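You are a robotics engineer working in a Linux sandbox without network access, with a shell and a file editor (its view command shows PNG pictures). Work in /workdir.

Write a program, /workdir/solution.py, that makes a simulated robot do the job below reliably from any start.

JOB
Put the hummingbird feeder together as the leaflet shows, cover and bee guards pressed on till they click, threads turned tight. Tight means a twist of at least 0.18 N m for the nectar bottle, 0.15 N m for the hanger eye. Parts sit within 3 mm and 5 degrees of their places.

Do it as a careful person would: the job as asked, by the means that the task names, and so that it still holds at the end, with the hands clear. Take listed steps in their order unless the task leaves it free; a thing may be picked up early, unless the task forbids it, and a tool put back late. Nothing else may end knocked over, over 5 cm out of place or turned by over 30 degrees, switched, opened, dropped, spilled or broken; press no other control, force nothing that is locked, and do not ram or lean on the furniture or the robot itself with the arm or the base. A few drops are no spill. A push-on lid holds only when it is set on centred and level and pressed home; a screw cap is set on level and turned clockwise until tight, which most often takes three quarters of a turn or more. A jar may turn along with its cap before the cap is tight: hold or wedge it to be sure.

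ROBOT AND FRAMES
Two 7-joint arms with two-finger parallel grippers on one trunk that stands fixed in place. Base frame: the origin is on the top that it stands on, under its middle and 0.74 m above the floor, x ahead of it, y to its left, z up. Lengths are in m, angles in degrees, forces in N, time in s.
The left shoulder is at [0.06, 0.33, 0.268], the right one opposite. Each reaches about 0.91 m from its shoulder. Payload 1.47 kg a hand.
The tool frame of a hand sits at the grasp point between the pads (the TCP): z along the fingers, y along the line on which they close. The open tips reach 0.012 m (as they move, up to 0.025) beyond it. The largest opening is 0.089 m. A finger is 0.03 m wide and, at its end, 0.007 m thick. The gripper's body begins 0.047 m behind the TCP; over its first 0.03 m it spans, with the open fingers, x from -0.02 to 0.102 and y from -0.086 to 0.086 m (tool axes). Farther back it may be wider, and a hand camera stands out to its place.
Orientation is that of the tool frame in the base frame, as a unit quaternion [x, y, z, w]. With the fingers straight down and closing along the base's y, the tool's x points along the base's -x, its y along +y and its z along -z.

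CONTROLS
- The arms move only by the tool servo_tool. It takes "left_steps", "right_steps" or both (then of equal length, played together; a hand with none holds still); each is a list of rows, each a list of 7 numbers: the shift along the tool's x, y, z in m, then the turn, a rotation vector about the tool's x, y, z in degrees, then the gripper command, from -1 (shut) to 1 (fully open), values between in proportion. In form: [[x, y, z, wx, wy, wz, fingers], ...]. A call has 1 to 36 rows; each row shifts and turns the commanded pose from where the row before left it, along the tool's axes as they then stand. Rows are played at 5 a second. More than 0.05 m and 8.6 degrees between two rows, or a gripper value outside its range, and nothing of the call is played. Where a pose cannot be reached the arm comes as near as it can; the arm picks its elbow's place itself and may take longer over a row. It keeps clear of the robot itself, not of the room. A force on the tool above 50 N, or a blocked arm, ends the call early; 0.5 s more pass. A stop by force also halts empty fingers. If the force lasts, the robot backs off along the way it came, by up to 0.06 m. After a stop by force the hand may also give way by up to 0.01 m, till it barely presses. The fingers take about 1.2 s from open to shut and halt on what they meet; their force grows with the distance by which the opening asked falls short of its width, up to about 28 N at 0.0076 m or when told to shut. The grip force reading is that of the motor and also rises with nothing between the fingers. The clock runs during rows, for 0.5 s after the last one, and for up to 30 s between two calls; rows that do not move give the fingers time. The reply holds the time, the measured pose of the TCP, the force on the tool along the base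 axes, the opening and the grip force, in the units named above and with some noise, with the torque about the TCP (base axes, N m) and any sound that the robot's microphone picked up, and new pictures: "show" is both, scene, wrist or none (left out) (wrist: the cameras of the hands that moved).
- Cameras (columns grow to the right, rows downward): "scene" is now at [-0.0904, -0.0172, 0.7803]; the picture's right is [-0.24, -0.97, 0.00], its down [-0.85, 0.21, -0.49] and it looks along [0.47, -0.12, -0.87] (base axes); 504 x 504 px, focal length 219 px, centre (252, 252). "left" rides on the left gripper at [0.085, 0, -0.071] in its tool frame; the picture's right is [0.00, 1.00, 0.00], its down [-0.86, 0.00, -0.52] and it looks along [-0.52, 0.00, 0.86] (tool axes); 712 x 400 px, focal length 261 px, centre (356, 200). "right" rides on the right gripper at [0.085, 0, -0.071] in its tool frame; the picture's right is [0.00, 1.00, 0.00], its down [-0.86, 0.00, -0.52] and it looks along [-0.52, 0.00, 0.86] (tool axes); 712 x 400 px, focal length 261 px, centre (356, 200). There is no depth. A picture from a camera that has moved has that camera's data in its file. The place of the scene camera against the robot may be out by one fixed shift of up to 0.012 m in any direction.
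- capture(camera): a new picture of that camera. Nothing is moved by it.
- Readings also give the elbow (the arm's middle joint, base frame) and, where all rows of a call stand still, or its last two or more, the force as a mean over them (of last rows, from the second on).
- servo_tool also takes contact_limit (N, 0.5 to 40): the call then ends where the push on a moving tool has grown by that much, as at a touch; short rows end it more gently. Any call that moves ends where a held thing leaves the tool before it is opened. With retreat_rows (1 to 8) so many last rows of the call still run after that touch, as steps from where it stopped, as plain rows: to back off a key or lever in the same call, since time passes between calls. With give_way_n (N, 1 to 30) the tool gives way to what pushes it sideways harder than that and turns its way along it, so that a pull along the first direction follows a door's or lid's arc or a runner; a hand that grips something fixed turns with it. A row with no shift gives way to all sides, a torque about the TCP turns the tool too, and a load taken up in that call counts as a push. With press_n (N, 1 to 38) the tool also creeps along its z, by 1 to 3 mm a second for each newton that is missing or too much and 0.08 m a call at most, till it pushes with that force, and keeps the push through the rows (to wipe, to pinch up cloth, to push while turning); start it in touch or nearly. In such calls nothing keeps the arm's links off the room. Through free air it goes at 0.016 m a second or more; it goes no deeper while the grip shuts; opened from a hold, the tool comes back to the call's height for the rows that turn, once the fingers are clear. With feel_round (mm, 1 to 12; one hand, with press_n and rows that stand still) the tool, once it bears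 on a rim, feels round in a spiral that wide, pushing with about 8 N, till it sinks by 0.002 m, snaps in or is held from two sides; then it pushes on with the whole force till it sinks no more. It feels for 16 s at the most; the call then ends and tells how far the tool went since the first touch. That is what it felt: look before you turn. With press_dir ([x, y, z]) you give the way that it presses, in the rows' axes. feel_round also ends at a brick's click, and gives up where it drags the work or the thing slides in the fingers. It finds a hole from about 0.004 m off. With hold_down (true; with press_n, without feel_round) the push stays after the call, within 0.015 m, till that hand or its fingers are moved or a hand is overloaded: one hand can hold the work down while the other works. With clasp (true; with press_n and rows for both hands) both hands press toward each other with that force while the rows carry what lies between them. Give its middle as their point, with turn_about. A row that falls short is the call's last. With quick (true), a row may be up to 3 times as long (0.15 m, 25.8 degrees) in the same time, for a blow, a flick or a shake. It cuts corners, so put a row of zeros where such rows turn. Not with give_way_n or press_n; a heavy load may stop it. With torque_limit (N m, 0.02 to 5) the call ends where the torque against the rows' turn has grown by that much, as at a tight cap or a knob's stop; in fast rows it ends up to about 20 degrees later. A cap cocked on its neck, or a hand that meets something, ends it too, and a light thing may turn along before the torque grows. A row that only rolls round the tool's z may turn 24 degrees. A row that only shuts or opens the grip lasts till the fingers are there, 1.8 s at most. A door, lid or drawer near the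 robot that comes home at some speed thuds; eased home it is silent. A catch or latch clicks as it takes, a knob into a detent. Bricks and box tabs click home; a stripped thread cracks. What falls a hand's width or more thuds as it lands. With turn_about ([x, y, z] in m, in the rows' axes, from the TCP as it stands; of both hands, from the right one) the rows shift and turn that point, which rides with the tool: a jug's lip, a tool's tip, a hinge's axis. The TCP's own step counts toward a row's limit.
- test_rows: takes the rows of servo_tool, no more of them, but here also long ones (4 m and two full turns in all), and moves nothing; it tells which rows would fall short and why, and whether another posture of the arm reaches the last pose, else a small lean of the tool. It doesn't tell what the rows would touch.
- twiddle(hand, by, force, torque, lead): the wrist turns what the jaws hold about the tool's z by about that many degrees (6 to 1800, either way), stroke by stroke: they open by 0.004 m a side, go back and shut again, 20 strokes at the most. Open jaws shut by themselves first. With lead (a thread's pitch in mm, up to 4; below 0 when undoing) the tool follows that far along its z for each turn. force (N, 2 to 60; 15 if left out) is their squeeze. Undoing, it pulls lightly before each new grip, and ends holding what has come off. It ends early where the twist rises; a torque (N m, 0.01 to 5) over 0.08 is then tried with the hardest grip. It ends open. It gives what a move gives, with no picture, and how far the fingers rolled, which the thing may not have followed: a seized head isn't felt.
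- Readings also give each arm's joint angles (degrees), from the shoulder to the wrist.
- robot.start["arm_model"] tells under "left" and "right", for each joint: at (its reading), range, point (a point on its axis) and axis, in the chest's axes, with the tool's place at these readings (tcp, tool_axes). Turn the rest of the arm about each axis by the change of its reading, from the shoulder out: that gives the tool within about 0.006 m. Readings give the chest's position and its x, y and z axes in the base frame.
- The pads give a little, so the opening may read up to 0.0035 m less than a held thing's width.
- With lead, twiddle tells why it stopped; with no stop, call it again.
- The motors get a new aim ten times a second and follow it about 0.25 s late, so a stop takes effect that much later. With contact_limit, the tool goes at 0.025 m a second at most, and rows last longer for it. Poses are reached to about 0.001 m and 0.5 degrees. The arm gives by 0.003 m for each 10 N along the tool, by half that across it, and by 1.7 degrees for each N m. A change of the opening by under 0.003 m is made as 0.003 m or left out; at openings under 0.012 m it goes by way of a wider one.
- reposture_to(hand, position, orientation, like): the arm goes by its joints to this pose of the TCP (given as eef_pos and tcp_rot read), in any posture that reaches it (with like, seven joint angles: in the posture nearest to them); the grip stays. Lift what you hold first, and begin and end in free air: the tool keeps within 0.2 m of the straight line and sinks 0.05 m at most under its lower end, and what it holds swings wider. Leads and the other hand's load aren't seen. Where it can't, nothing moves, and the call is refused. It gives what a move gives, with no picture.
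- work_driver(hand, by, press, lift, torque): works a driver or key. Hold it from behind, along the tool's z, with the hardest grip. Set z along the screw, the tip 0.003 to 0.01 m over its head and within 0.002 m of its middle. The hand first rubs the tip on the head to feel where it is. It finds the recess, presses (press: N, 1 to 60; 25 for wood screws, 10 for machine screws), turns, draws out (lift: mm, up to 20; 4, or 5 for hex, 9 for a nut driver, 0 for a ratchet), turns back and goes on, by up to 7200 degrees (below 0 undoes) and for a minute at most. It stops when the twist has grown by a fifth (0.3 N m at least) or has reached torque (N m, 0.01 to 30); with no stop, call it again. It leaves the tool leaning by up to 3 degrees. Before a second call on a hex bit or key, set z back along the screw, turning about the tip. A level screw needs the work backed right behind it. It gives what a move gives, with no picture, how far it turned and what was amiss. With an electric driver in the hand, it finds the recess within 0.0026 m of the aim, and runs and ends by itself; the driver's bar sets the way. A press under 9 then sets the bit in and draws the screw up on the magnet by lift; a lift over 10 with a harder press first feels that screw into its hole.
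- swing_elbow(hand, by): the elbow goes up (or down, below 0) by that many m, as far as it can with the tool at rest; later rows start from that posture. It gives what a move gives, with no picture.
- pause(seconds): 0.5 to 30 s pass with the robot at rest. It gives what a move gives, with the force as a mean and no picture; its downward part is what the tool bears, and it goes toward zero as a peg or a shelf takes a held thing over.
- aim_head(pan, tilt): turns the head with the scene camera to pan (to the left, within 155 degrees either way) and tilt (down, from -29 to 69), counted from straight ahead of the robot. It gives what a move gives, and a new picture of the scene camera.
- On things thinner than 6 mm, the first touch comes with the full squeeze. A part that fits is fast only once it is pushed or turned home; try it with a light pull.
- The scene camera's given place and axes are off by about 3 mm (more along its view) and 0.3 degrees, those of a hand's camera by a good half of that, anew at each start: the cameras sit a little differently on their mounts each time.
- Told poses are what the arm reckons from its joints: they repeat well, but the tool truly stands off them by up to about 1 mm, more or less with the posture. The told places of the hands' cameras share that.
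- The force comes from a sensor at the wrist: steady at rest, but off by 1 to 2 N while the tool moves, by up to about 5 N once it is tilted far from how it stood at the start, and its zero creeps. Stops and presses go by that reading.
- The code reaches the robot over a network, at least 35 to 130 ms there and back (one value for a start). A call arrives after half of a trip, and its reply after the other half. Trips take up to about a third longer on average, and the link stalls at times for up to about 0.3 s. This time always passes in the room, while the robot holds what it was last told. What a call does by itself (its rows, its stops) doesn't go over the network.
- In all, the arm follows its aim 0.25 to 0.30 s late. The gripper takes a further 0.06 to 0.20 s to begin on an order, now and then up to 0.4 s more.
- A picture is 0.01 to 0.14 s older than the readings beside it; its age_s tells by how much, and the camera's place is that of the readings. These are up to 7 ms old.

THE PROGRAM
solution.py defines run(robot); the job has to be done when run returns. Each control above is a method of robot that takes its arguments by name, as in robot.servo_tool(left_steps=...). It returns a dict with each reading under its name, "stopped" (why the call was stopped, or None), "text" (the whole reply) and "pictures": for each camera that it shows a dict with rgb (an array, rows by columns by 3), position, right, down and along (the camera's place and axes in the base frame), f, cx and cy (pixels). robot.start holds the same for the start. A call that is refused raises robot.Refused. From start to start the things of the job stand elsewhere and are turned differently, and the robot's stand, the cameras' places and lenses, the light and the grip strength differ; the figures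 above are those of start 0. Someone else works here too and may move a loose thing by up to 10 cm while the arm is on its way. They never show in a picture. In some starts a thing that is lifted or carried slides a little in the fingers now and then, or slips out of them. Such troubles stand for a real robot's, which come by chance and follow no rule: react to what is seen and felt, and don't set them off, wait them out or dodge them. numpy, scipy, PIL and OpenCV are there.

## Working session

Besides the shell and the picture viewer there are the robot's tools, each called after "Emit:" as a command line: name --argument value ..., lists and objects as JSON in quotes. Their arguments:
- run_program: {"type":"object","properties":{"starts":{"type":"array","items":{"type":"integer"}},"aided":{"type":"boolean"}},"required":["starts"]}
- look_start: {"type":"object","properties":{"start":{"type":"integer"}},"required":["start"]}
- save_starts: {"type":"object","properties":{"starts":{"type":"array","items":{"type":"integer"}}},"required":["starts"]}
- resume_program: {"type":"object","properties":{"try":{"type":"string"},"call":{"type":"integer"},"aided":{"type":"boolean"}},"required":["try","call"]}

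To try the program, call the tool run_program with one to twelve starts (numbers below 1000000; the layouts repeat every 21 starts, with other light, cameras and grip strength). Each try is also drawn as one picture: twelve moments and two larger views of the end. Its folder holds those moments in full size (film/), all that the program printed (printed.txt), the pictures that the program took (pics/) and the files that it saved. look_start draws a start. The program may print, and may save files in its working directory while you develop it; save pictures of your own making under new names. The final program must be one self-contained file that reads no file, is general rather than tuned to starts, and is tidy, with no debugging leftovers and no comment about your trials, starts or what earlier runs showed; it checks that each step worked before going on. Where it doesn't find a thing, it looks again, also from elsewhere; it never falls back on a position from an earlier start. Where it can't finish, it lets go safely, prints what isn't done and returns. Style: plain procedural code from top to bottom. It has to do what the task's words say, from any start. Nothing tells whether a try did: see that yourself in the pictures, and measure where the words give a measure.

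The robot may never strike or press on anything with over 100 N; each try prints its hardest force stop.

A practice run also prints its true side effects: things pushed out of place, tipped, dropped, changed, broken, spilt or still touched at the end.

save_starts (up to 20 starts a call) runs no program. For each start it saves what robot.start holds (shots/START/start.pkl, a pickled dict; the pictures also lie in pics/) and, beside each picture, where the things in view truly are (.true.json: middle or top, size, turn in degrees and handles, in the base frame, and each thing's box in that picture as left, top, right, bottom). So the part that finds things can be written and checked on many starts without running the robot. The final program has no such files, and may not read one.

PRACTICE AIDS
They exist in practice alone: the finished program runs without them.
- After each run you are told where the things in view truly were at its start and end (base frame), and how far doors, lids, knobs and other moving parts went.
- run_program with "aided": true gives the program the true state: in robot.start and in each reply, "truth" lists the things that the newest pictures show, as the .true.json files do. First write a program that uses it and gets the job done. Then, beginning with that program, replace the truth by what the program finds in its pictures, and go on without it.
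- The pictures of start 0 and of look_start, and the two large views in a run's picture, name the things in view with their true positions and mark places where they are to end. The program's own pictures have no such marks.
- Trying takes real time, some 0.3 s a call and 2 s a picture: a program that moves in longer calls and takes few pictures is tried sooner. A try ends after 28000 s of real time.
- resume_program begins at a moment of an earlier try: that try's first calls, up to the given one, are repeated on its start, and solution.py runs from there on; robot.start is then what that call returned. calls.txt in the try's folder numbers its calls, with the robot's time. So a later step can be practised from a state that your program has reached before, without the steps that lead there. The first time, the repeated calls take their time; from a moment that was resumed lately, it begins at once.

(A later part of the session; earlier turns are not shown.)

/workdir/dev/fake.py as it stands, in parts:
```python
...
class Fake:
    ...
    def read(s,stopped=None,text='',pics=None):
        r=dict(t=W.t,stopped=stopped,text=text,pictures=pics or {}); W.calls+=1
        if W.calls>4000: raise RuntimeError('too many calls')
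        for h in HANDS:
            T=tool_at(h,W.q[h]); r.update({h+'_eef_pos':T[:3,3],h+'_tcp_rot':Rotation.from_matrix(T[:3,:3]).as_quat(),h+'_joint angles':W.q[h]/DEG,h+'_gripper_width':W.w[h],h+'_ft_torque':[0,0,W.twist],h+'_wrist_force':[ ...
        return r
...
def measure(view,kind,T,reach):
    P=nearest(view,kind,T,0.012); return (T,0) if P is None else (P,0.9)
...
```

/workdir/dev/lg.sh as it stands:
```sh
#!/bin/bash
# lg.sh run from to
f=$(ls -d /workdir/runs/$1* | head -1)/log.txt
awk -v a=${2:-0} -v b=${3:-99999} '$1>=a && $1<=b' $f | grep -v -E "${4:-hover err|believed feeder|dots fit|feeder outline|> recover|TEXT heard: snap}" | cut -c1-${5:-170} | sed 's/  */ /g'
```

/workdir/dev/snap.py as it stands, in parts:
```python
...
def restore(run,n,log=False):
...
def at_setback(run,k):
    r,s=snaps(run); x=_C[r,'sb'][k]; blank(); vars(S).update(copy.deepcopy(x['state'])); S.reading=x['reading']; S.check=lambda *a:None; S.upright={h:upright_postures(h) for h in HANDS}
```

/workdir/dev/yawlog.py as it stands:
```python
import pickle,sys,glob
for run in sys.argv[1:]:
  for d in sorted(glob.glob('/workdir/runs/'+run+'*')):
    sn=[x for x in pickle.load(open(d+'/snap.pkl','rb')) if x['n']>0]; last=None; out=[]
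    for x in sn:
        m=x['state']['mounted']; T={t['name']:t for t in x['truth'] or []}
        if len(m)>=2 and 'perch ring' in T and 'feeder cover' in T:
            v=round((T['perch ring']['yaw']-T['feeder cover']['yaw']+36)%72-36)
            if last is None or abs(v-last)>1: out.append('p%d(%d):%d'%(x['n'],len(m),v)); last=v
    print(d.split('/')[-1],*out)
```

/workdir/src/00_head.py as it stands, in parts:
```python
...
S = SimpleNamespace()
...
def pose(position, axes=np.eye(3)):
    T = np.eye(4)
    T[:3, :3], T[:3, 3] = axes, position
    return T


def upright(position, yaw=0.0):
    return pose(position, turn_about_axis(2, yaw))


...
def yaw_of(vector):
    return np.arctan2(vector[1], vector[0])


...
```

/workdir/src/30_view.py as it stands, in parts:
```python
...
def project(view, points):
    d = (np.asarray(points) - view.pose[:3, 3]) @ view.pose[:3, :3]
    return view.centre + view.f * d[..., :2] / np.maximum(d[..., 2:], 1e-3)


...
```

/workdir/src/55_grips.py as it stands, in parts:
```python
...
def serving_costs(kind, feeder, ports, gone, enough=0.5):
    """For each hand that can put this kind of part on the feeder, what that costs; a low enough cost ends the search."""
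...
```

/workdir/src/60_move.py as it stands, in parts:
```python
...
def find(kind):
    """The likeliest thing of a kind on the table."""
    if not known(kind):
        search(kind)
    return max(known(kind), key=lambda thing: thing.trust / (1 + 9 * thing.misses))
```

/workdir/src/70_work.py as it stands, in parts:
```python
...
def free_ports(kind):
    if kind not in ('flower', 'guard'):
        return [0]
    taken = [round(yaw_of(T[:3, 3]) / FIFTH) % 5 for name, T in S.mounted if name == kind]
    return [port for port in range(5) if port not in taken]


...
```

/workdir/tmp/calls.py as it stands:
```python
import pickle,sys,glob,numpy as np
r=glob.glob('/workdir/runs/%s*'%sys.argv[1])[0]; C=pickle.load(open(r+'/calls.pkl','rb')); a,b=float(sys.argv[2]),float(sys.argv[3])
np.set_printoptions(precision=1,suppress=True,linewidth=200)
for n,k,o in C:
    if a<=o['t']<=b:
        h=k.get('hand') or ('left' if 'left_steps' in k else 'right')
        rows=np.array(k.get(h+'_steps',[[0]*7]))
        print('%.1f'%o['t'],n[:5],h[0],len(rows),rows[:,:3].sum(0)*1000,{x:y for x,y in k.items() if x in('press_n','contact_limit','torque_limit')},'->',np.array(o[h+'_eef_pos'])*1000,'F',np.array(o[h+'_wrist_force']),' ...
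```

View /workdir/tmp/a.png

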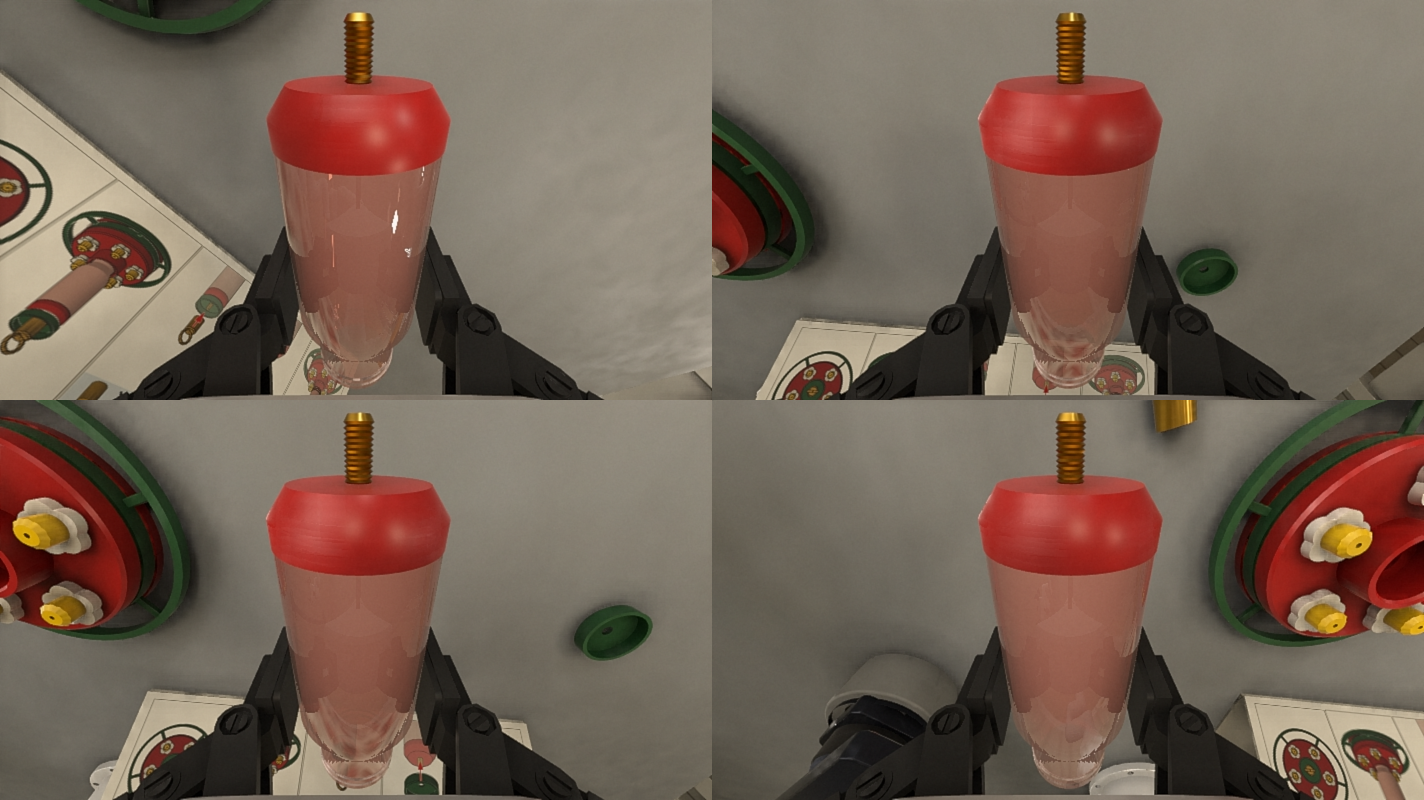

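```bash
cd /workdir; cat src/20_parts.py | head -45; dev/lg.sh 034_start133 430 760 "hover err|believed feeder|dots fit|feeder outline|> recover|snap|follow|touch at|pressed to|home at|click|slide|believed load|shows|STOP" 170 | head -60
```

```text
# ---------------------------------------------------------------- the parts

def solid(*profile):
    """Points round a convex solid of revolution, from (radius, height) pairs in mm."""
    return np.vstack([circle(r, z, 48) for r, z in profile]) * MM


EYE_LOOP = np.vstack([circle(14.5, 0, 24), circle(13, 2, 24), circle(13, -2, 24)])[:, [0, 2, 1]] * MM + 39.5 * MM * UP
RING_HOLE = [solid((61, 6))]
SOLIDS = {
    'basin': [solid((67, 0), (67, 8.5)), solid((60, 8.5), (60, 32.5), (58.5, 34))],
    'ring': [solid((90.5, 0), (90.5, 8))],
    'cover': [solid((65, 0), (65, 13), (63, 15)), solid((24.6, 15), (24.6, 36))],
    'flower': [solid((14.5, 5), (14.5, 8))],
    'guard': [solid((8, 0), (8, 11), (5.5, 14))],
    'bottle': [solid((18.5, 0), (18.5, 27)), solid((18.5, 27), (26, 43), (26, 83), (26, 127), (19, 135))],
    'moat': [solid((27, 0), (27, 14))],
    'eye': [solid((11, 0), (11, 29.5)), EYE_LOOP],
}
COLOUR = {'basin': 'red', 'ring': 'green', 'cover': 'red', 'flower': 'white', 'guard': 'yellow', 'bottle': 'red',
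          'moat': 'green', 'eye': 'yellow'}
RADIUS = {kind: np.linalg.norm(np.vstack(s)[:, :2], axis=1).max() for kind, s in SOLIDS.items()}
HEIGHT = {kind: np.vstack(s)[:, 2].max() for kind, s in SOLIDS.items()}
LYING_HEIGHT = {'bottle': 26 * MM, 'eye': 11 * MM, 'guard': 8 * MM, 'flower': 14 * MM}
PORT_CIRCLE = 46 * MM
LEAFLET = np.array([0.21, 0.0965, 0.265])
LEAFLET_RIDGE = 0.056


def lying(kind, middle, direction):
    """The pose of a part on its side, with its axis toward the direction and its x axis level."""
    along = heading(direction)
    position = np.r_[middle[:2], LYING_HEIGHT[kind]] - along * HEIGHT[kind] / 2
    return pose(position, np.column_stack([np.cross(UP, along), UP, along]))


def stance(T):
    """1 for a part that stands upright, 0 for one on its side, -1 for one that stands on its head."""
    return round(T[2, 2])


def middle_of(kind, T):
    return carried(T, HEIGHT[kind] / 2 * UP)


 443.5 c306 p46 > mount guard ========= 
 443.5 c306 p46 > clear_round basin
 443.5 c306 p46 > shift bottle None
 443.5 c306 p46 > shift bottle None
 443.5 c306 p46 > pick_up bottle [0.33,0.07] right lean 45 cost 3.17 [132.,9.,-20.5,167.7,85.5,-45.5,-34.5]
 458.3 c314 p47 examine bottle (([329.5,67.9] 0.935 0.982))
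 464.7 c317 p47 gripped bottle w 52.1 tcp [252.6,-17.9,38.7] F 27.0
 467.3 c319 p47 > set_down (left right) True
 487.5 c332 p48 > clear_round basin
 487.5 c332 p48 > shift bottle None
 487.5 c332 p48 > pick_up bottle [0.45,-0.28] right lean 0 cost 0.00572 [6.7,-18.2,1.1,135.5,0.4,62.7,-4.5]
 493.5 c337 p48 NEW bottle [450.,-275.,76.] tilt 0
 493.5 c337 p49 examine bottle (([450.3,-275.2] 0.726 0.988) ([450.3,-275.2] 0.731 0.988))
 501.3 c340 p49 gripped bottle w 52.1 tcp [450.1,-275.1,123.6] F 27.1
 503.5 c342 p49 > set_down (left right) True
 516.6 c350 p50 > clear_round basin
 516.6 c350 p50 > shift bottle None
 516.6 c350 p50 > pick_up bottle [0.45,-0.28] right lean 0 cost 0.00148 [7.5,-18.1,0.,135.5,0.,62.6,-10.5]
 520.8 c354 p51 examine bottle (([449.7,-275.1] 0.79 0.987) ([449.7,-275.1] 0.783 0.987))
 528.2 c357 p51 gripped bottle w 52.1 tcp [449.9,-275.1,123.7] F 27.4
 530.5 c359 p51 > set_down (left right) True
 543.3 c367 p52 > clear_round basin
 543.3 c367 p52 > shift bottle None
 543.3 c367 p52 > pick_up bottle [0.45,-0.28] right lean 0 cost 0.00148 [7.5,-18.1,0.,135.5,0.,62.6,-10.5]
 547.4 c371 p53 examine bottle (([449.6,-275.4] 0.759 0.986) ([449.6,-275.4] 0.772 0.986))
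 554.8 c374 p53 gripped bottle w 52.1 tcp [449.5,-274.9,123.6] F 27.4
 557.1 c376 p53 > set_down (left right) True
 569.6 c384 p54 > clear_round basin
 569.6 c384 p54 > shift bottle None
 569.6 c384 p54 > pick_up bottle [0.45,-0.28] right lean 0 cost 0.00148 [7.5,-18.1,0.,135.5,0.,62.6,-10.5]
 573.7 c388 p55 examine bottle (([450.1,-275.4] 0.722 0.988) ([450.1,-275.4] 0.729 0.988))
 581.4 c391 p55 gripped bottle w 52.1 tcp [449.7,-275.1,123.7] F 27.3
 583.6 c393 p55 > set_down (left right) True
 596.1 c401 p56 > clear_round basin
 596.1 c401 p56 > shift bottle None
 596.1 c401 p56 > pick_up bottle [0.45,-0.28] right lean 0 cost 0.00148 [7.5,-18.1,0.,135.5,0.,62.6,-10.5]
 600.3 c405 p57 examine bottle (([449.8,-275.3] 0.717 0.984) ([449.8,-275.3] 0.724 0.984))
 607.9 c408 p57 gripped bottle w 52.1 tcp [449.5,-275.1,123.9] F 27.9
 610.2 c410 p57 > set_down (left right) True
 622.9 c418 p58 > clear_round basin
 622.9 c418 p58 > shift bottle None
 622.9 c418 p58 > pick_up bottle [0.45,-0.28] right lean 0 cost 0.00148 [7.5,-18.1,0.,135.5,0.,62.6,-10.5]
 627.4 c422 p59 examine bottle (([450.9,-275.3] 0.834 0.982) ([450.9,-275.2] 0.841 0.982))
 635.0 c425 p59 gripped bottle w 52.1 tcp [450.8,-275.3,124.] F 27.1
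 637.2 c427 p59 > set_down (left right) True
 650.1 c435 p60 SETBACK the guard cannot be gripped from above
 652.6 c438 p61 > mount guard ========= 
 652.6 c438 p61 > clear_round basin
 652.6 c438 p61 > shift bottle None
 652.6 c438 p61 > pick_up bottle [0.45,-0.28] right lean 0 cost 0.00148 [7.5,-18.1,0.,135.5,0.,62.6,-10.5]
 657.5 c442 p62 examine bottle (([450.1,-275.3] 0.861 0.983) ([450.1,-275.3] 0.847 0.983))
 665.0 c445 p62 gripped bottle w 52.1 tcp [450.6,-275.3,123.7] F 27.8
 667.2 c447 p62 > set_down (left right) True
 680.4 c455 p63 > clear_round basin
 680.4 c455 p63 > shift bottle None
 680.4 c455 p63 > pick_up bottle [0.45,-0.28] right lean 0 cost 0.0108 [5.,-17.5,1.2,134.9,0.4,62.6,-36.]
 685.1 c459 p64 examine bottle (([449.9,-275.] 0.84 0.986) ([449.9,-275.] 0.855 0.987))
 692.8 c462 p64 gripped bottle w 51.7 tcp [449.9,-274.7,123.6] F 27.0
 695.0 c464 p64 > set_down (left right) True
 708.2 c472 p65 > clear_round basin
```

```bash
cd /workdir; dev/lg.sh 034_start134 400 900 "hover err|believed feeder|dots fit|feeder outline|> recover|snap|follow|touch at|pressed to|home at|click|slide|believed load|shows|STOP" 170 | tail -22; grep -h "=========" runs/034_start134/log.txt | head -1; python - <<'EOF'
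import pickle,glob
s=pickle.load(open('/workdir/runs/034_start134/snap.pkl','rb'))
seen={}
for x in s:
    for t in x.get('truth') or []:
        if t['name']=='bee guard' and t['centre'][2]<0.02: seen.setdefault(tuple(round(c,2) for c in t['centre']),[]).append((x['n'],x['cam'][0]))
for k,v in seen.items(): print(k,len(v),v[:6],v[-3:])
EOF
```

```text
 496.9 c344 p49 > mount guard ========= 
 496.9 c344 p49 > shift guard inf
 496.9 c344 p49 > look_closer guard [0.09,-0.]
 513.1 c350 p50 examine guard (([85.1,-1.6] 0 0.56))
 513.1 c350 p50 SETBACK the guard is not where it was
 515.4 c353 p51 > mount guard ========= 
 515.4 c353 p51 > search guard
 605.0 c432 p82 SETBACK the guard is nowhere to be seen
 606.8 c435 p83 > mount guard ========= 
 606.8 c435 p83 > search guard
 692.7 c513 p114 SETBACK the guard is nowhere to be seen
 694.5 c516 p115 > mount guard ========= 
 694.5 c516 p115 > search guard
 770.5 c583 p142 > shift guard inf
 770.5 c583 p142 > look_closer guard [0.09,-0.]
 795.8 c592 p143 examine guard (([85.5,-0.5] 0 0.545))
 795.8 c592 p143 SETBACK the guard is not where it was
 798.2 c595 p144 > mount guard ========= 
 798.2 c595 p144 > search guard
 886.4 c675 p175 SETBACK the guard is nowhere to be seen
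 888.2 c678 p176 > mount guard ========= 
 888.2 c678 p176 > search guard
  39.0 c32 p13 > mount ring ========= ((ba 44 15) (fl 54 27) (mo 87 29) (gu 25 37) (gu 34 30) (gu 41 26) (fl 34 36) (fl 74 30) (ri 66 11) (co 23 19) (gu 9 0) (fl 63 34) (ey 32 -5) (bo 24 1) (gu 15 9) (fl 82 22))
(0.41, 0.26, 0.01) 39 [(1, 's'), (2, 's'), (3, 's'), (4, 'l'), (5, 'r'), (6, 's')] [(39, 'r'), (40, 'r'), (41, 'r')]
(0.26, 0.36, 0.01) 34 [(1, 's'), (2, 's'), (3, 's'), (4, 'l'), (5, 'r'), (6, 's')] [(42, 'r'), (43, 'r'), (44, 'r')]
(0.15, 0.09, 0.01) 30 [(1, 's'), (7, 'l'), (8, 'l'), (11, 'r'), (12, 'r'), (13, 's')] [(45, 'r'), (46, 'r'), (47, 'r')]
(0.34, 0.3, 0.01) 37 [(1, 's'), (2, 's'), (3, 's'), (4, 'l'), (5, 'r'), (6, 's')] [(36, 'l'), (37, 'l'), (38, 'r')]
(0.09, -0.0, 0.01) 18 [(7, 'l'), (47, 'r'), (50, 'l'), (51, 'l'), (52, 's'), (53, 's')] [(145, 's'), (146, 's'), (147, 's')]
```

```bash
cd /workdir; cat > tmp/t1.py <<'EOF'
exec(open('/workdir/dev/snap.py').read())
np.set_printoptions(precision=3,suppress=True)
ims=[]
for n in (50,143):
    v=restore('034_start134',n); print([t for t in v.truth if t['name']=='bee guard' and t['centre'][2]<0.02], v.pose[:3,3])
    ims.append(v.raw[...,::-1])
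    T=upright([0.0851,-0.0016,0]); print(measure(v,'guard',T,0.006))
    c=project(v,T[:3,3]).astype(int); ims.append(cv2.resize(v.raw[c[1]-25:c[1]+25,c[0]-25:c[0]+25,::-1],(400,400),interpolation=cv2.INTER_CUBIC))
cv2.imwrite('tmp/a.png',np.vstack([np.hstack(ims[:2]),np.hstack(ims[2:])]))
at_setback('034_start133',1)
print([(t.kind[:2],*np.round(t.pose[:2,3]*100).astype(int).tolist()) for t in S.things])
f=find('basin'); print(f.pose, free_ports('guard'), serving_costs('guard',f,free_ports('guard'),[]))
print([(k,(f.pose@T)[:2,3]) for k,T in S.mounted])
EOF
python tmp/t1.py
```

```text
[{'name': 'bee guard', 'centre': [0.093, -0.002, 0.007], 'size': [0.016, 0.016, 0.014], 'yaw': -135.0, 'tilt': 0, 'foot_top_z': [0.0, 0.014]}] [ 0.176 -0.003  0.221]
(array([[ 0.024, -0.   ,  1.   ,  0.086],
       [ 1.   , -0.   , -0.024, -0.002],
       [ 0.   ,  1.   ,  0.   ,  0.008],
       [ 0.   ,  0.   ,  0.   ,  1.   ]]), np.float64(0.0))
[{'name': 'bee guard', 'centre': [0.093, -0.002, 0.007], 'size': [0.016, 0.016, 0.014], 'yaw': -135.0, 'tilt': 0, 'foot_top_z': [0.0, 0.014]}] [ 0.178 -0.001  0.222]
(array([[ 0.442, -0.   ,  0.897,  0.085],
       [ 0.897,  0.   , -0.442, -0.   ],
       [-0.   ,  1.   ,  0.   ,  0.008],
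       [ 0.   ,  0.   ,  0.   ,  1.   ]]), np.float64(0.0))
[('gu', 7, -7), ('mo', 59, -46), ('bo', 32, 5), ('ey', 23, 13), ('gu', 21, 2), ('ba', 33, -11), ('gu', 25, -5), ('bo', 45, -28)]
[[-0.529 -0.849 -0.     0.332]
 [ 0.849 -0.529 -0.    -0.111]
 [ 0.    -0.     1.     0.   ]
 [ 0.     0.     0.     1.   ]] [0, 4] {}
[('ring', array([ 0.332, -0.111])), ('cover', array([ 0.332, -0.111])), ('flower', array([ 0.288, -0.122])), ('flower', array([ 0.362, -0.076])), ('flower', array([ 0.329, -0.157])), ('flower', array([ 0.308, -0.072])), ('flower', array([ 0.375, -0.129])), ('guard', array([ 0.329, -0.157])), ('guard', array([ 0.288, -0.122])), ('guard', array([ 0.375, -0.129]))]
```

View /workdir/tmp/a.png

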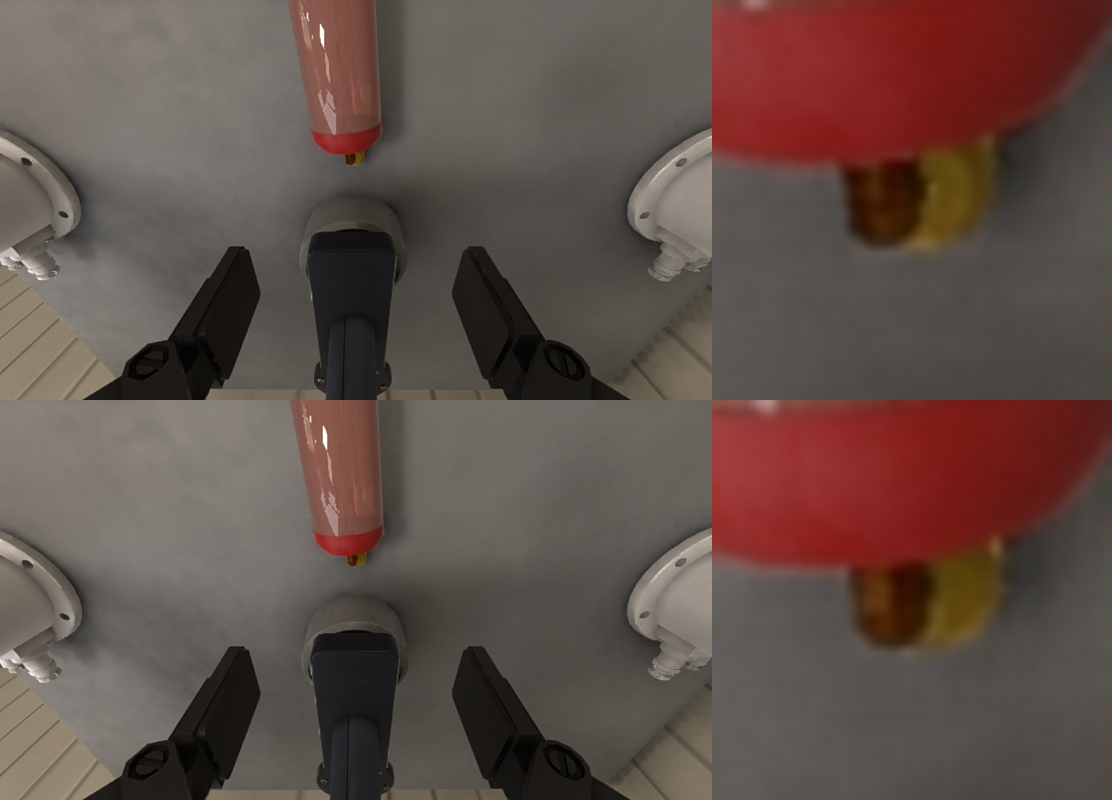

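```bash
cd /workdir; cat > tmp/t1.py <<'EOF'
exec(open('/workdir/dev/snap.py').read())
np.set_printoptions(precision=3,suppress=True,linewidth=200)
for k in (1,10):
  at_setback('034_start133',k)
  print([(t.kind[:2],*np.round(t.pose[:2,3]*100).astype(int).tolist(),round(t.trust)) for t in S.things])
  f=find('basin'); allt=list(S.things)
  for t in allt:
    if t is not f: print(t.kind,t.pose[:3,3],serving_costs('guard',f,[0,4],[t]))
  print('all',serving_costs('guard',f,[0,4],[t for t in allt if t is not f]), 'flower',serving_costs('flower',f,[0,4],[t for t in allt if t is not f]))
print(f.pose[:3,3], S.feeder_yaw, yaw_of(f.pose[:3,0]))
EOF
python tmp/t1.py; dev/lg.sh 034_start133 330 445 "hover err|dots fit|feeder outline|> recover|snap|follow|touch at|pressed to|home at|click|slide|believed load|shows|STOP" 170 | tail -22
```

```text
[('gu', 7, -7, 904), ('mo', 59, -46, 729), ('bo', 32, 5, 38), ('ey', 23, 13, 1248), ('gu', 21, 2, 1311), ('ba', 33, -11, 9999), ('gu', 25, -5, 182), ('bo', 45, -28, 2000)]
guard [ 0.066 -0.067  0.   ] {}
moat [ 0.594 -0.458  0.   ] {}
bottle [0.316 0.048 0.026] {'left': np.float64(0.022558510285619726), 'right': np.float64(0.03492426047822127)}
eye [0.227 0.126 0.011] {}
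guard [0.208 0.023 0.   ] {}
guard [ 0.245 -0.047  0.   ] {}
bottle [ 0.45  -0.275  0.   ] {}
all {'left': np.float64(0.022558510285619726), 'right': np.float64(0.03492426047822127)} flower {'left': np.float64(0.3036524710917994), 'right': np.float64(0.04290447495854294)}
[('gu', 7, -7, 904), ('mo', 59, -46, 729), ('bo', 32, 5, 38), ('ey', 23, 13, 1248), ('gu', 21, 2, 1311), ('ba', 33, -11, 9999), ('gu', 25, -5, 182), ('ey', 2, -21, 206), ('ey', 83, -42, 88), ('ey', 85, -38, 116), ('bo', 45, -28, 2000)]
guard [ 0.066 -0.067  0.   ] {}
moat [ 0.594 -0.458  0.   ] {}
bottle [0.316 0.048 0.026] {'left': np.float64(0.022558510285619726), 'right': np.float64(0.03492426047822127)}
eye [0.227 0.126 0.011] {}
guard [0.208 0.023 0.   ] {}
guard [ 0.245 -0.047  0.   ] {}
eye [ 0.018 -0.212  0.011] {}
eye [ 0.829 -0.417  0.011] {}
eye [ 0.854 -0.383  0.011] {}
bottle [ 0.45  -0.275  0.   ] {}
all {'left': np.float64(0.022558510285619726), 'right': np.float64(0.03492426047822127)} flower {'left': np.float64(0.3036524710917994), 'right': np.float64(0.04290447495854294)}
[ 0.332 -0.111  0.   ] 2.1279671005357956 2.1279671005357956
 354.8 c243 p38 > pick_up guard [0.23,0.17] right lean 0 cost 0.395 [70.7,16.9,-0.2,119.,0.1,44.1,-19.5]
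 362.7 c248 p39 examine guard (([228.8,173.8] 0.918 0.99) ([228.8,173.8] 0.918 0.99))
 368.9 c251 p39 gripped guard w 15.5 tcp [228.4,174.3,28.2] F 28.0
 371.1 c253 p39 > put_on guard right
 374.6 c257 p40 true-believed feeder [-0.55,-0.3] cover [-0.55,-0.3] 0.357
 392.3 c269 p41 > mount guard ========= 
 392.3 c269 p41 > pick_up guard [0.15,0.13] right lean 0 cost 0.409 [79.,6.4,-0.9,133.6,0.2,40.,-12.]
 399.1 c273 p42 examine guard (([150.6,127.9] 0.917 0.978) ([150.6,127.9] 0.917 0.978))
 404.6 c276 p42 gripped guard w 0 tcp [150.4,127.7,28.] F 22.0
 406.0 c277 p42 SETBACK the grip on the guard is 0 mm wide
 410.8 c282 p42 NEW guard [118.,64.,7.] tilt 0
 410.8 c282 p43 > mount guard ========= 
 410.8 c282 p43 > pick_up guard [0.12,0.06] right lean 0 cost 0.443 [79.5,-3.8,4.9,146.,0.5,37.8,48.]
 415.6 c286 p44 examine guard (([118.4,64.5] 0.95 1) ([118.4,64.5] 0.95 1))
 420.9 c289 p44 gripped guard w 16.0 tcp [118.4,64.9,28.4] F 27.6
 423.1 c291 p44 > put_on guard right
 425.6 c294 p45 true-believed feeder [-0.15,0.31] cover [-0.15,0.31] 0.0765
 443.5 c306 p46 > mount guard ========= 
 443.5 c306 p46 > clear_round basin
 443.5 c306 p46 > shift bottle None
 443.5 c306 p46 > shift bottle None
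 443.5 c306 p46 > pick_up bottle [0.33,0.07] right lean 45 cost 3.17 [132.,9.,-20.5,167.7,85.5,-45.5,-34.5]
```

```bash
cd /workdir; for s in 136 142; do echo == $s; grep -B3 -E "SETBACK (no free|the (left|right) arm)" runs/034_start$s/log.txt | cut -c1-210 | sed 's/  */ /g'; done; python dev/yawlog.py 034 | tail -12
```

```text
== 136
 661.9 c449 p57 gripped bottle w 52.0 tcp [-181.7,43.9,39.5] F 27.5
 664.2 c451 p57 > set_down (left right) True
 664.2 c451 p57 > follow left 1 [140.,-43.6,0.,111.6,0.,112.1,-137.5]
 666.7 c452 p57 SETBACK no free way for the right arm
--
 711.4 c477 p59 examine bottle (([-249.9,-74.3] 0.774 0.991) ([-249.9,-74.3] 0.753 0.992))
 719.2 c480 p59 gripped bottle w 51.7 tcp [-250.1,-74.3,123.5] F 27.4
 721.4 c482 p59 > put_on bottle right
 721.4 c482 p59 SETBACK no free way for the right arm
--
 771.1 c501 p61 > follow left 1 [154.,-43.6,0.,111.6,0.,112.1,-137.5]
 772.7 c502 p61 > follow right 4 [58.6,28.2,1.,80.4,-0.4,71.2,-97.5]
 799.1 c507 p61 STOP reposture_to stopped (right hand): the arm was blocked (upper arm on something outside); the commanded pose is now the measured one
 801.0 c507 p61 SETBACK the right arm was stopped on its way
== 142
 398.7 c267 p39 > follow left 1 [76.8,32.7,1.,95.,-0.7,52.3,-12.]
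 403.4 c270 p40 examine flower (([186.7,-275.1] 0.787 0.879) ([186.7,-275.1] 0.785 0.878))
 403.4 c271 p40 TEXT left hand out of reach, approached as far as the arm can: row 2 (row 2: the arm would meet the robot's body; short by 0.008 m and 4.0 degrees)
 405.4 c271 p40 SETBACK the left arm did not get through
--
 876.3 c575 p69 > mount eye ========= 
 876.3 c575 p69 > shift eye inf
 876.3 c575 p69 > pick_up eye [0.07,0.17] left lean 57 cost 2.29 [-155.3,47.6,-74.2,134.,12.3,85.7,147.]
 878.5 c576 p69 SETBACK no free way for the left arm
--
 890.3 c582 p70 > follow right 1 [53.6,61.9,24.8,59.3,18.2,103.6,-148.5]
 897.8 c588 p71 examine eye (([73.1,173.4] 0.981 0.813) ([73.1,173.4] 0.981 0.812))
 897.8 c589 p71 TEXT right hand out of reach, approached as far as the arm can: row 1 (row 1: the arm would meet the robot's body; short by 0.01 m and 0.0 degrees)
 899.3 c589 p71 SETBACK the right arm did not get through
--
 906.2 c597 p72 REFUSED [62.7,34.2,14.9,94.3,10.7,72.5,-140.7] [80.6,24.7,2.5,105.6,11.4,60.6,-139.5]
 907.2 c599 p72 REFUSED [68.7,29.6,12.1,100.1,9.4,66.2,-139.] [80.6,24.7,2.5,105.6,11.4,60.6,-139.5]
 907.2 c600 p72 TEXT right hand out of reach, approached as far as the arm can: row 1 (row 1: the arm would meet the robot's body; short by 0.007 m and 2.0 degrees)
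 908.2 c600 p72 SETBACK the right arm did not get through
--
 924.0 c613 p73 REFUSED [22.3,-49.4,105.9,125.,8.,94.2,129.4] [11.,-47.8,117.1,126.1,7.4,92.4,151.5]
 925.2 c615 p73 REFUSED [17.8,-50.5,110.2,125.7,9.,93.4,138.7] [11.,-47.8,117.1,126.1,7.4,92.4,151.5]
 925.2 c616 p73 TEXT left hand out of reach, approached as far as the arm can: row 2 (row 2: the arm would meet the robot's body; short by 0.007 m and 3.0 degrees)
 926.4 c616 p73 SETBACK the left arm did not get through
034_start132 p20(2):1
034_start133 p20(2):0
034_start134 p20(2):0
034_start135 p22(2):5
034_start136 p20(2):0 p36(5):3
034_start137 p20(2):0
034_start138
034_start139 p20(2):0
034_start140 p20(2):1
034_start141 p20(2):-2
034_start142 p23(2):-2
034_start143 p20(2):0
```

```bash
cd /workdir; dev/lg.sh 034_start136 640 860 "hover err|dots fit|feeder outline|> recover|snap|touch at|pressed to|home at|click|slide|believed|shows" 190 | head -40; python tmp/calls.py 034_start136 770 803; cat src/10_arm.py | head -75; cat dev/yawlog.py
```

```text
 653.0 c443 p56 examine bottle (([-177.5,131.1] 0.603 0.967) ([-177.5,134.4] 0.954 0.986))
 655.1 c446 p57 examine bottle (([-177.3,133.9] 0.925 0.981) ([-177.3,133.9] 0.925 0.981))
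 661.9 c449 p57 gripped bottle w 52.0 tcp [-181.7,43.9,39.5] F 27.5
 664.2 c451 p57 > set_down (left right) True
 664.2 c451 p57 > follow left 1 [140.,-43.6,0.,111.6,0.,112.1,-137.5]
 666.7 c452 p57 SETBACK no free way for the right arm
 666.7 c452 p57 > set_down (right) True
 666.7 c452 p57 > follow right 3 [138.5,31.,0.6,86.4,2.1,107.5,3.]
 698.6 c466 p58 > mount bottle ========= 
 698.6 c466 p58 > pick_up bottle [-0.25,-0.08] right lean 0 cost 0.9 [-6.5,15.2,152.,131.,-8.,62.7,90.]
 700.6 c467 p58 > follow right 2 [-6.5,15.2,152.,131.,-8.,62.7,90.]
 711.4 c477 p58 NEW bottle [-250.,-75.,76.] tilt 0
 711.4 c477 p59 examine bottle (([-249.9,-74.3] 0.774 0.991) ([-249.9,-74.3] 0.753 0.992))
 719.2 c480 p59 gripped bottle w 51.7 tcp [-250.1,-74.3,123.5] F 27.4
 721.4 c482 p59 > put_on bottle right
 721.4 c482 p59 SETBACK no free way for the right arm
 721.4 c482 p59 > set_down (right) True
 721.4 c482 p59 > follow right 1 [-1.7,14.4,144.5,132.4,-9.8,59.8,16.5]
 753.9 c490 p60 > mount bottle ========= 
 753.9 c490 p60 > pick_up bottle [-0.25,-0.08] right lean 0 cost 1.12 [97.1,-15.3,42.7,128.6,11.6,63.2,109.5]
 755.8 c491 p60 > follow right 2 [97.1,-15.3,42.7,128.6,11.6,63.2,109.5]
 761.3 c496 p61 examine bottle (([-249.2,-75.7] 0.779 0.993) ([-249.2,-75.7] 0.782 0.993))
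 768.8 c499 p61 gripped bottle w 51.7 tcp [-249.7,-75.4,123.5] F 27.0
 771.1 c501 p61 > put_on bottle right
 771.1 c501 p61 > follow left 1 [154.,-43.6,0.,111.6,0.,112.1,-137.5]
 772.7 c502 p61 > follow right 4 [58.6,28.2,1.,80.4,-0.4,71.2,-97.5]
 799.1 c507 p61 STOP reposture_to stopped (right hand): the arm was blocked (upper arm on something outside); the commanded pose is now the measured one
 801.0 c507 p61 SETBACK the right arm was stopped on its way
 801.0 c507 p61 > set_down (right) True
 801.0 c507 p61 > follow right 1 [-1.9,14.3,144.6,132.4,-9.7,59.8,82.5]
 819.5 c518 p62 > mount bottle ========= 
 819.5 c518 p62 > pick_up bottle [-0.25,-0.08] right lean 0 cost 0.899 [-7.1,15.6,152.6,131.4,-8.,62.8,84.]
 821.4 c519 p62 > follow right 1 [-7.1,15.6,152.6,131.4,-8.,62.8,84.]
 823.2 c522 p63 examine bottle (([-249.2,-75.2] 0.855 0.993) ([-249.2,-75.2] 0.858 0.994))
 830.7 c525 p63 gripped bottle w 52.0 tcp [-249.3,-75.,123.8] F 27.4
 833.0 c527 p63 > put_on bottle right
 833.0 c527 p63 > follow right 4 [54.3,20.2,-0.7,92.3,0.3,67.2,-61.5]
771.1 servo r 3 [  0.   0. -63.] {} -> [-249.   -75.5  198.8] F [-0.5 -0.3 -0.9] w51.7 
772.7 repos l 1 [0 0 0] {} -> [-120.   242.5  469.9] F [-0.3  0.1  0.2] w26.9 
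795.4 repos r 1 [0 0 0] {} -> [-301.9   30.3  332.9] F [-1.4 -1.1 -2. ] w51.7 
796.8 repos r 1 [0 0 0] {} -> [-352.7   73.2  508.1] F [-1.7 -1.2 -2.4] w51.7 
798.0 repos r 1 [0 0 0] {} -> [-372.    68.   595.8] F [-1.8 -1.4 -2.1] w51.7 
799.1 repos r 1 [0 0 0] {} -> [-385.5   48.2  676.1] F [-2.  -1.5 -2. ] w51.7 
801.0 repos r 1 [0 0 0] {} -> [-389.4   40.5  722.2] F [-2.1 -1.5 -1.9] w51.7 stopped (right hand): the arm was blocked (upper a
# ---------------------------------------------------------------- the arms

SHOULDER = {'left': np.array([0.06, 0.33, 0.268]), 'right': np.array([0.06, -0.33, 0.268])}
JOINT_SIGN = {'left': np.array([-1, 1, -1, 1, -1, 1, -1.]), 'right': np.ones(7)}
JOINT_MIN = np.radians([-175, -116, -175, -3, -175, -95, -175])
JOINT_MAX = np.radians([175, 118, 175, 181, 175, 178, 175])
JOINT_AXIS = [2, 1, 2, 1, 2, 1, 2]
JOINT_STEP = np.array([[0, 0, 0], [0, 0, 0], [0, 0, 0], [0.0525, 0, 0.293], [-0.0775, 0, 0.3425], [0, 0, 0],
                       [-0.076, 0, 0.097]])
FLANGE_TO_TCP = 0.1498
TOOL_FLIP = np.diag([-1., -1, 1])
WIDE_OPEN = 0.0888


def link_frames(hand, q):
    """Origins (n, 8, 3) and axes (n, 8, 3, 3) of the seven links and the tool, for postures q (n, 7)."""
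    q = np.atleast_2d(q) * JOINT_SIGN[hand]
    P, R = np.zeros((len(q), 8, 3)), np.zeros((len(q), 8, 3, 3))
    p, r = SHOULDER[hand], np.eye(3)
    for j in range(7):
        p = p + r @ JOINT_STEP[j]
        r = r @ turn_about_axis(JOINT_AXIS[j], q[:, j])
        P[:, j], R[:, j] = p, r
    P[:, 7], R[:, 7] = p + r[:, :, 2] * FLANGE_TO_TCP, r @ TOOL_FLIP
    return P, R


def tool_at(hand, q):
    P, R = link_frames(hand, q)
    return pose(P[0, 7], R[0, 7])


def postures_for(hand, T):
    """The postures that put the tool at T, sampled along the last joint."""
    q7 = np.radians(np.arange(-174, 174.1, 1.5))
    R6 = T[:3, :3] @ TOOL_FLIP @ turn_about_axis(2, -q7)
    wrist = T[:3, 3] - T[:3, 2] * FLANGE_TO_TCP - R6 @ JOINT_STEP[6] - SHOULDER[hand]
    upper, fore = JOINT_STEP[3], JOINT_STEP[4]
    a, b = np.linalg.norm(upper), np.linalg.norm(fore)
    cosine = ((wrist ** 2).sum(axis=1) - a * a - b * b) / (2 * a * b)
    ok = np.abs(cosine) < 1
    q7, R6, wrist = q7[ok], R6[ok], wrist[ok]
    q4 = np.arccos(cosine[ok]) + np.arctan2(upper[0], upper[2]) - np.arctan2(fore[0], fore[2])
    R4 = turn_about_axis(1, q4)
    w5 = np.einsum('nji,j->ni', R4, upper) + fore
    w6 = np.einsum('nji,nj->ni', R6, wrist)
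    sine = -w6[:, 1] / w5[:, 0]
    ok = np.abs(sine) < 1
    found = []
    for q5 in (np.arcsin(sine[ok]), np.pi - np.arcsin(sine[ok])):
        q6 = np.arctan2(w5[ok, 0] * np.cos(q5), w5[ok, 2]) - np.arctan2(w6[ok, 0], w6[ok, 2])
        R3 = R6[ok] @ (R4[ok] @ turn_about_axis(2, q5) @ turn_about_axis(1, q6)).transpose(0, 2, 1)
        for s in (1, -1):
            q2 = s * np.arccos(np.clip(R3[:, 2, 2], -1, 1))
            q1 = np.arctan2(s * R3[:, 1, 2], s * R3[:, 0, 2])
            q3 = np.arctan2(s * R3[:, 2, 1], -s * R3[:, 2, 0])
            found.append(np.column_stack([q1, q2, q3, q4[ok], q5, q6, q7[ok]]))
    q = (np.vstack(found) * JOINT_SIGN[hand] - JOINT_MIN) % (2 * np.pi) + JOINT_MIN
    return q[(q < JOINT_MAX).all(axis=1)]


def steered(hand, q, T):
    """The postures that the least joint motion takes postures q (n, 7) to with the tool at T; 99 where it fails."""
    for left in (3, 2, 1, 0):
        P, R = link_frames(hand, q)
        error = np.hstack([(T[:3, 3] - P[:, 7]) / 0.3, np.cross(R[:, 7], T[:3, :3], axisa=1, axisb=0).sum(axis=1) / 2])
        missed = np.abs(error).max(axis=1) > (0.001 if left else 0.01)
        if not left or not missed.any():
            return np.where(missed[:, None], 99, q)
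        axes = R[:, np.arange(7), :, JOINT_AXIS].transpose(1, 0, 2) * JOINT_SIGN[hand][:, None]
        J = np.concatenate([np.cross(axes, P[:, 7:] - P[:, :7]) / 0.3, axes], axis=2)
        q = q + (J @ np.linalg.solve(J.transpose(0, 2, 1) @ J + 0.001 * np.eye(6), error[..., None]))[..., 0]


def tip_reach(opening):
import pickle,sys,glob
for run in sys.argv[1:]:
  for d in sorted(glob.glob('/workdir/runs/'+run+'*')):
    sn=[x for x in pickle.load(open(d+'/snap.pkl','rb')) if x['n']>0]; last=None; out=[]
    for x in sn:
        m=x['state']['mounted']; T={t['name']:t for t in x['truth'] or []}
        if len(m)>=2 and 'perch ring' in T and 'feeder cover' in T:
            v=round((T['perch ring']['yaw']-T['feeder cover']['yaw']+36)%72-36)
            if last is None or abs(v-last)>1: out.append('p%d(%d):%d'%(x['n'],len(m),v)); last=v
    print(d.split('/')[-1],*out)
```

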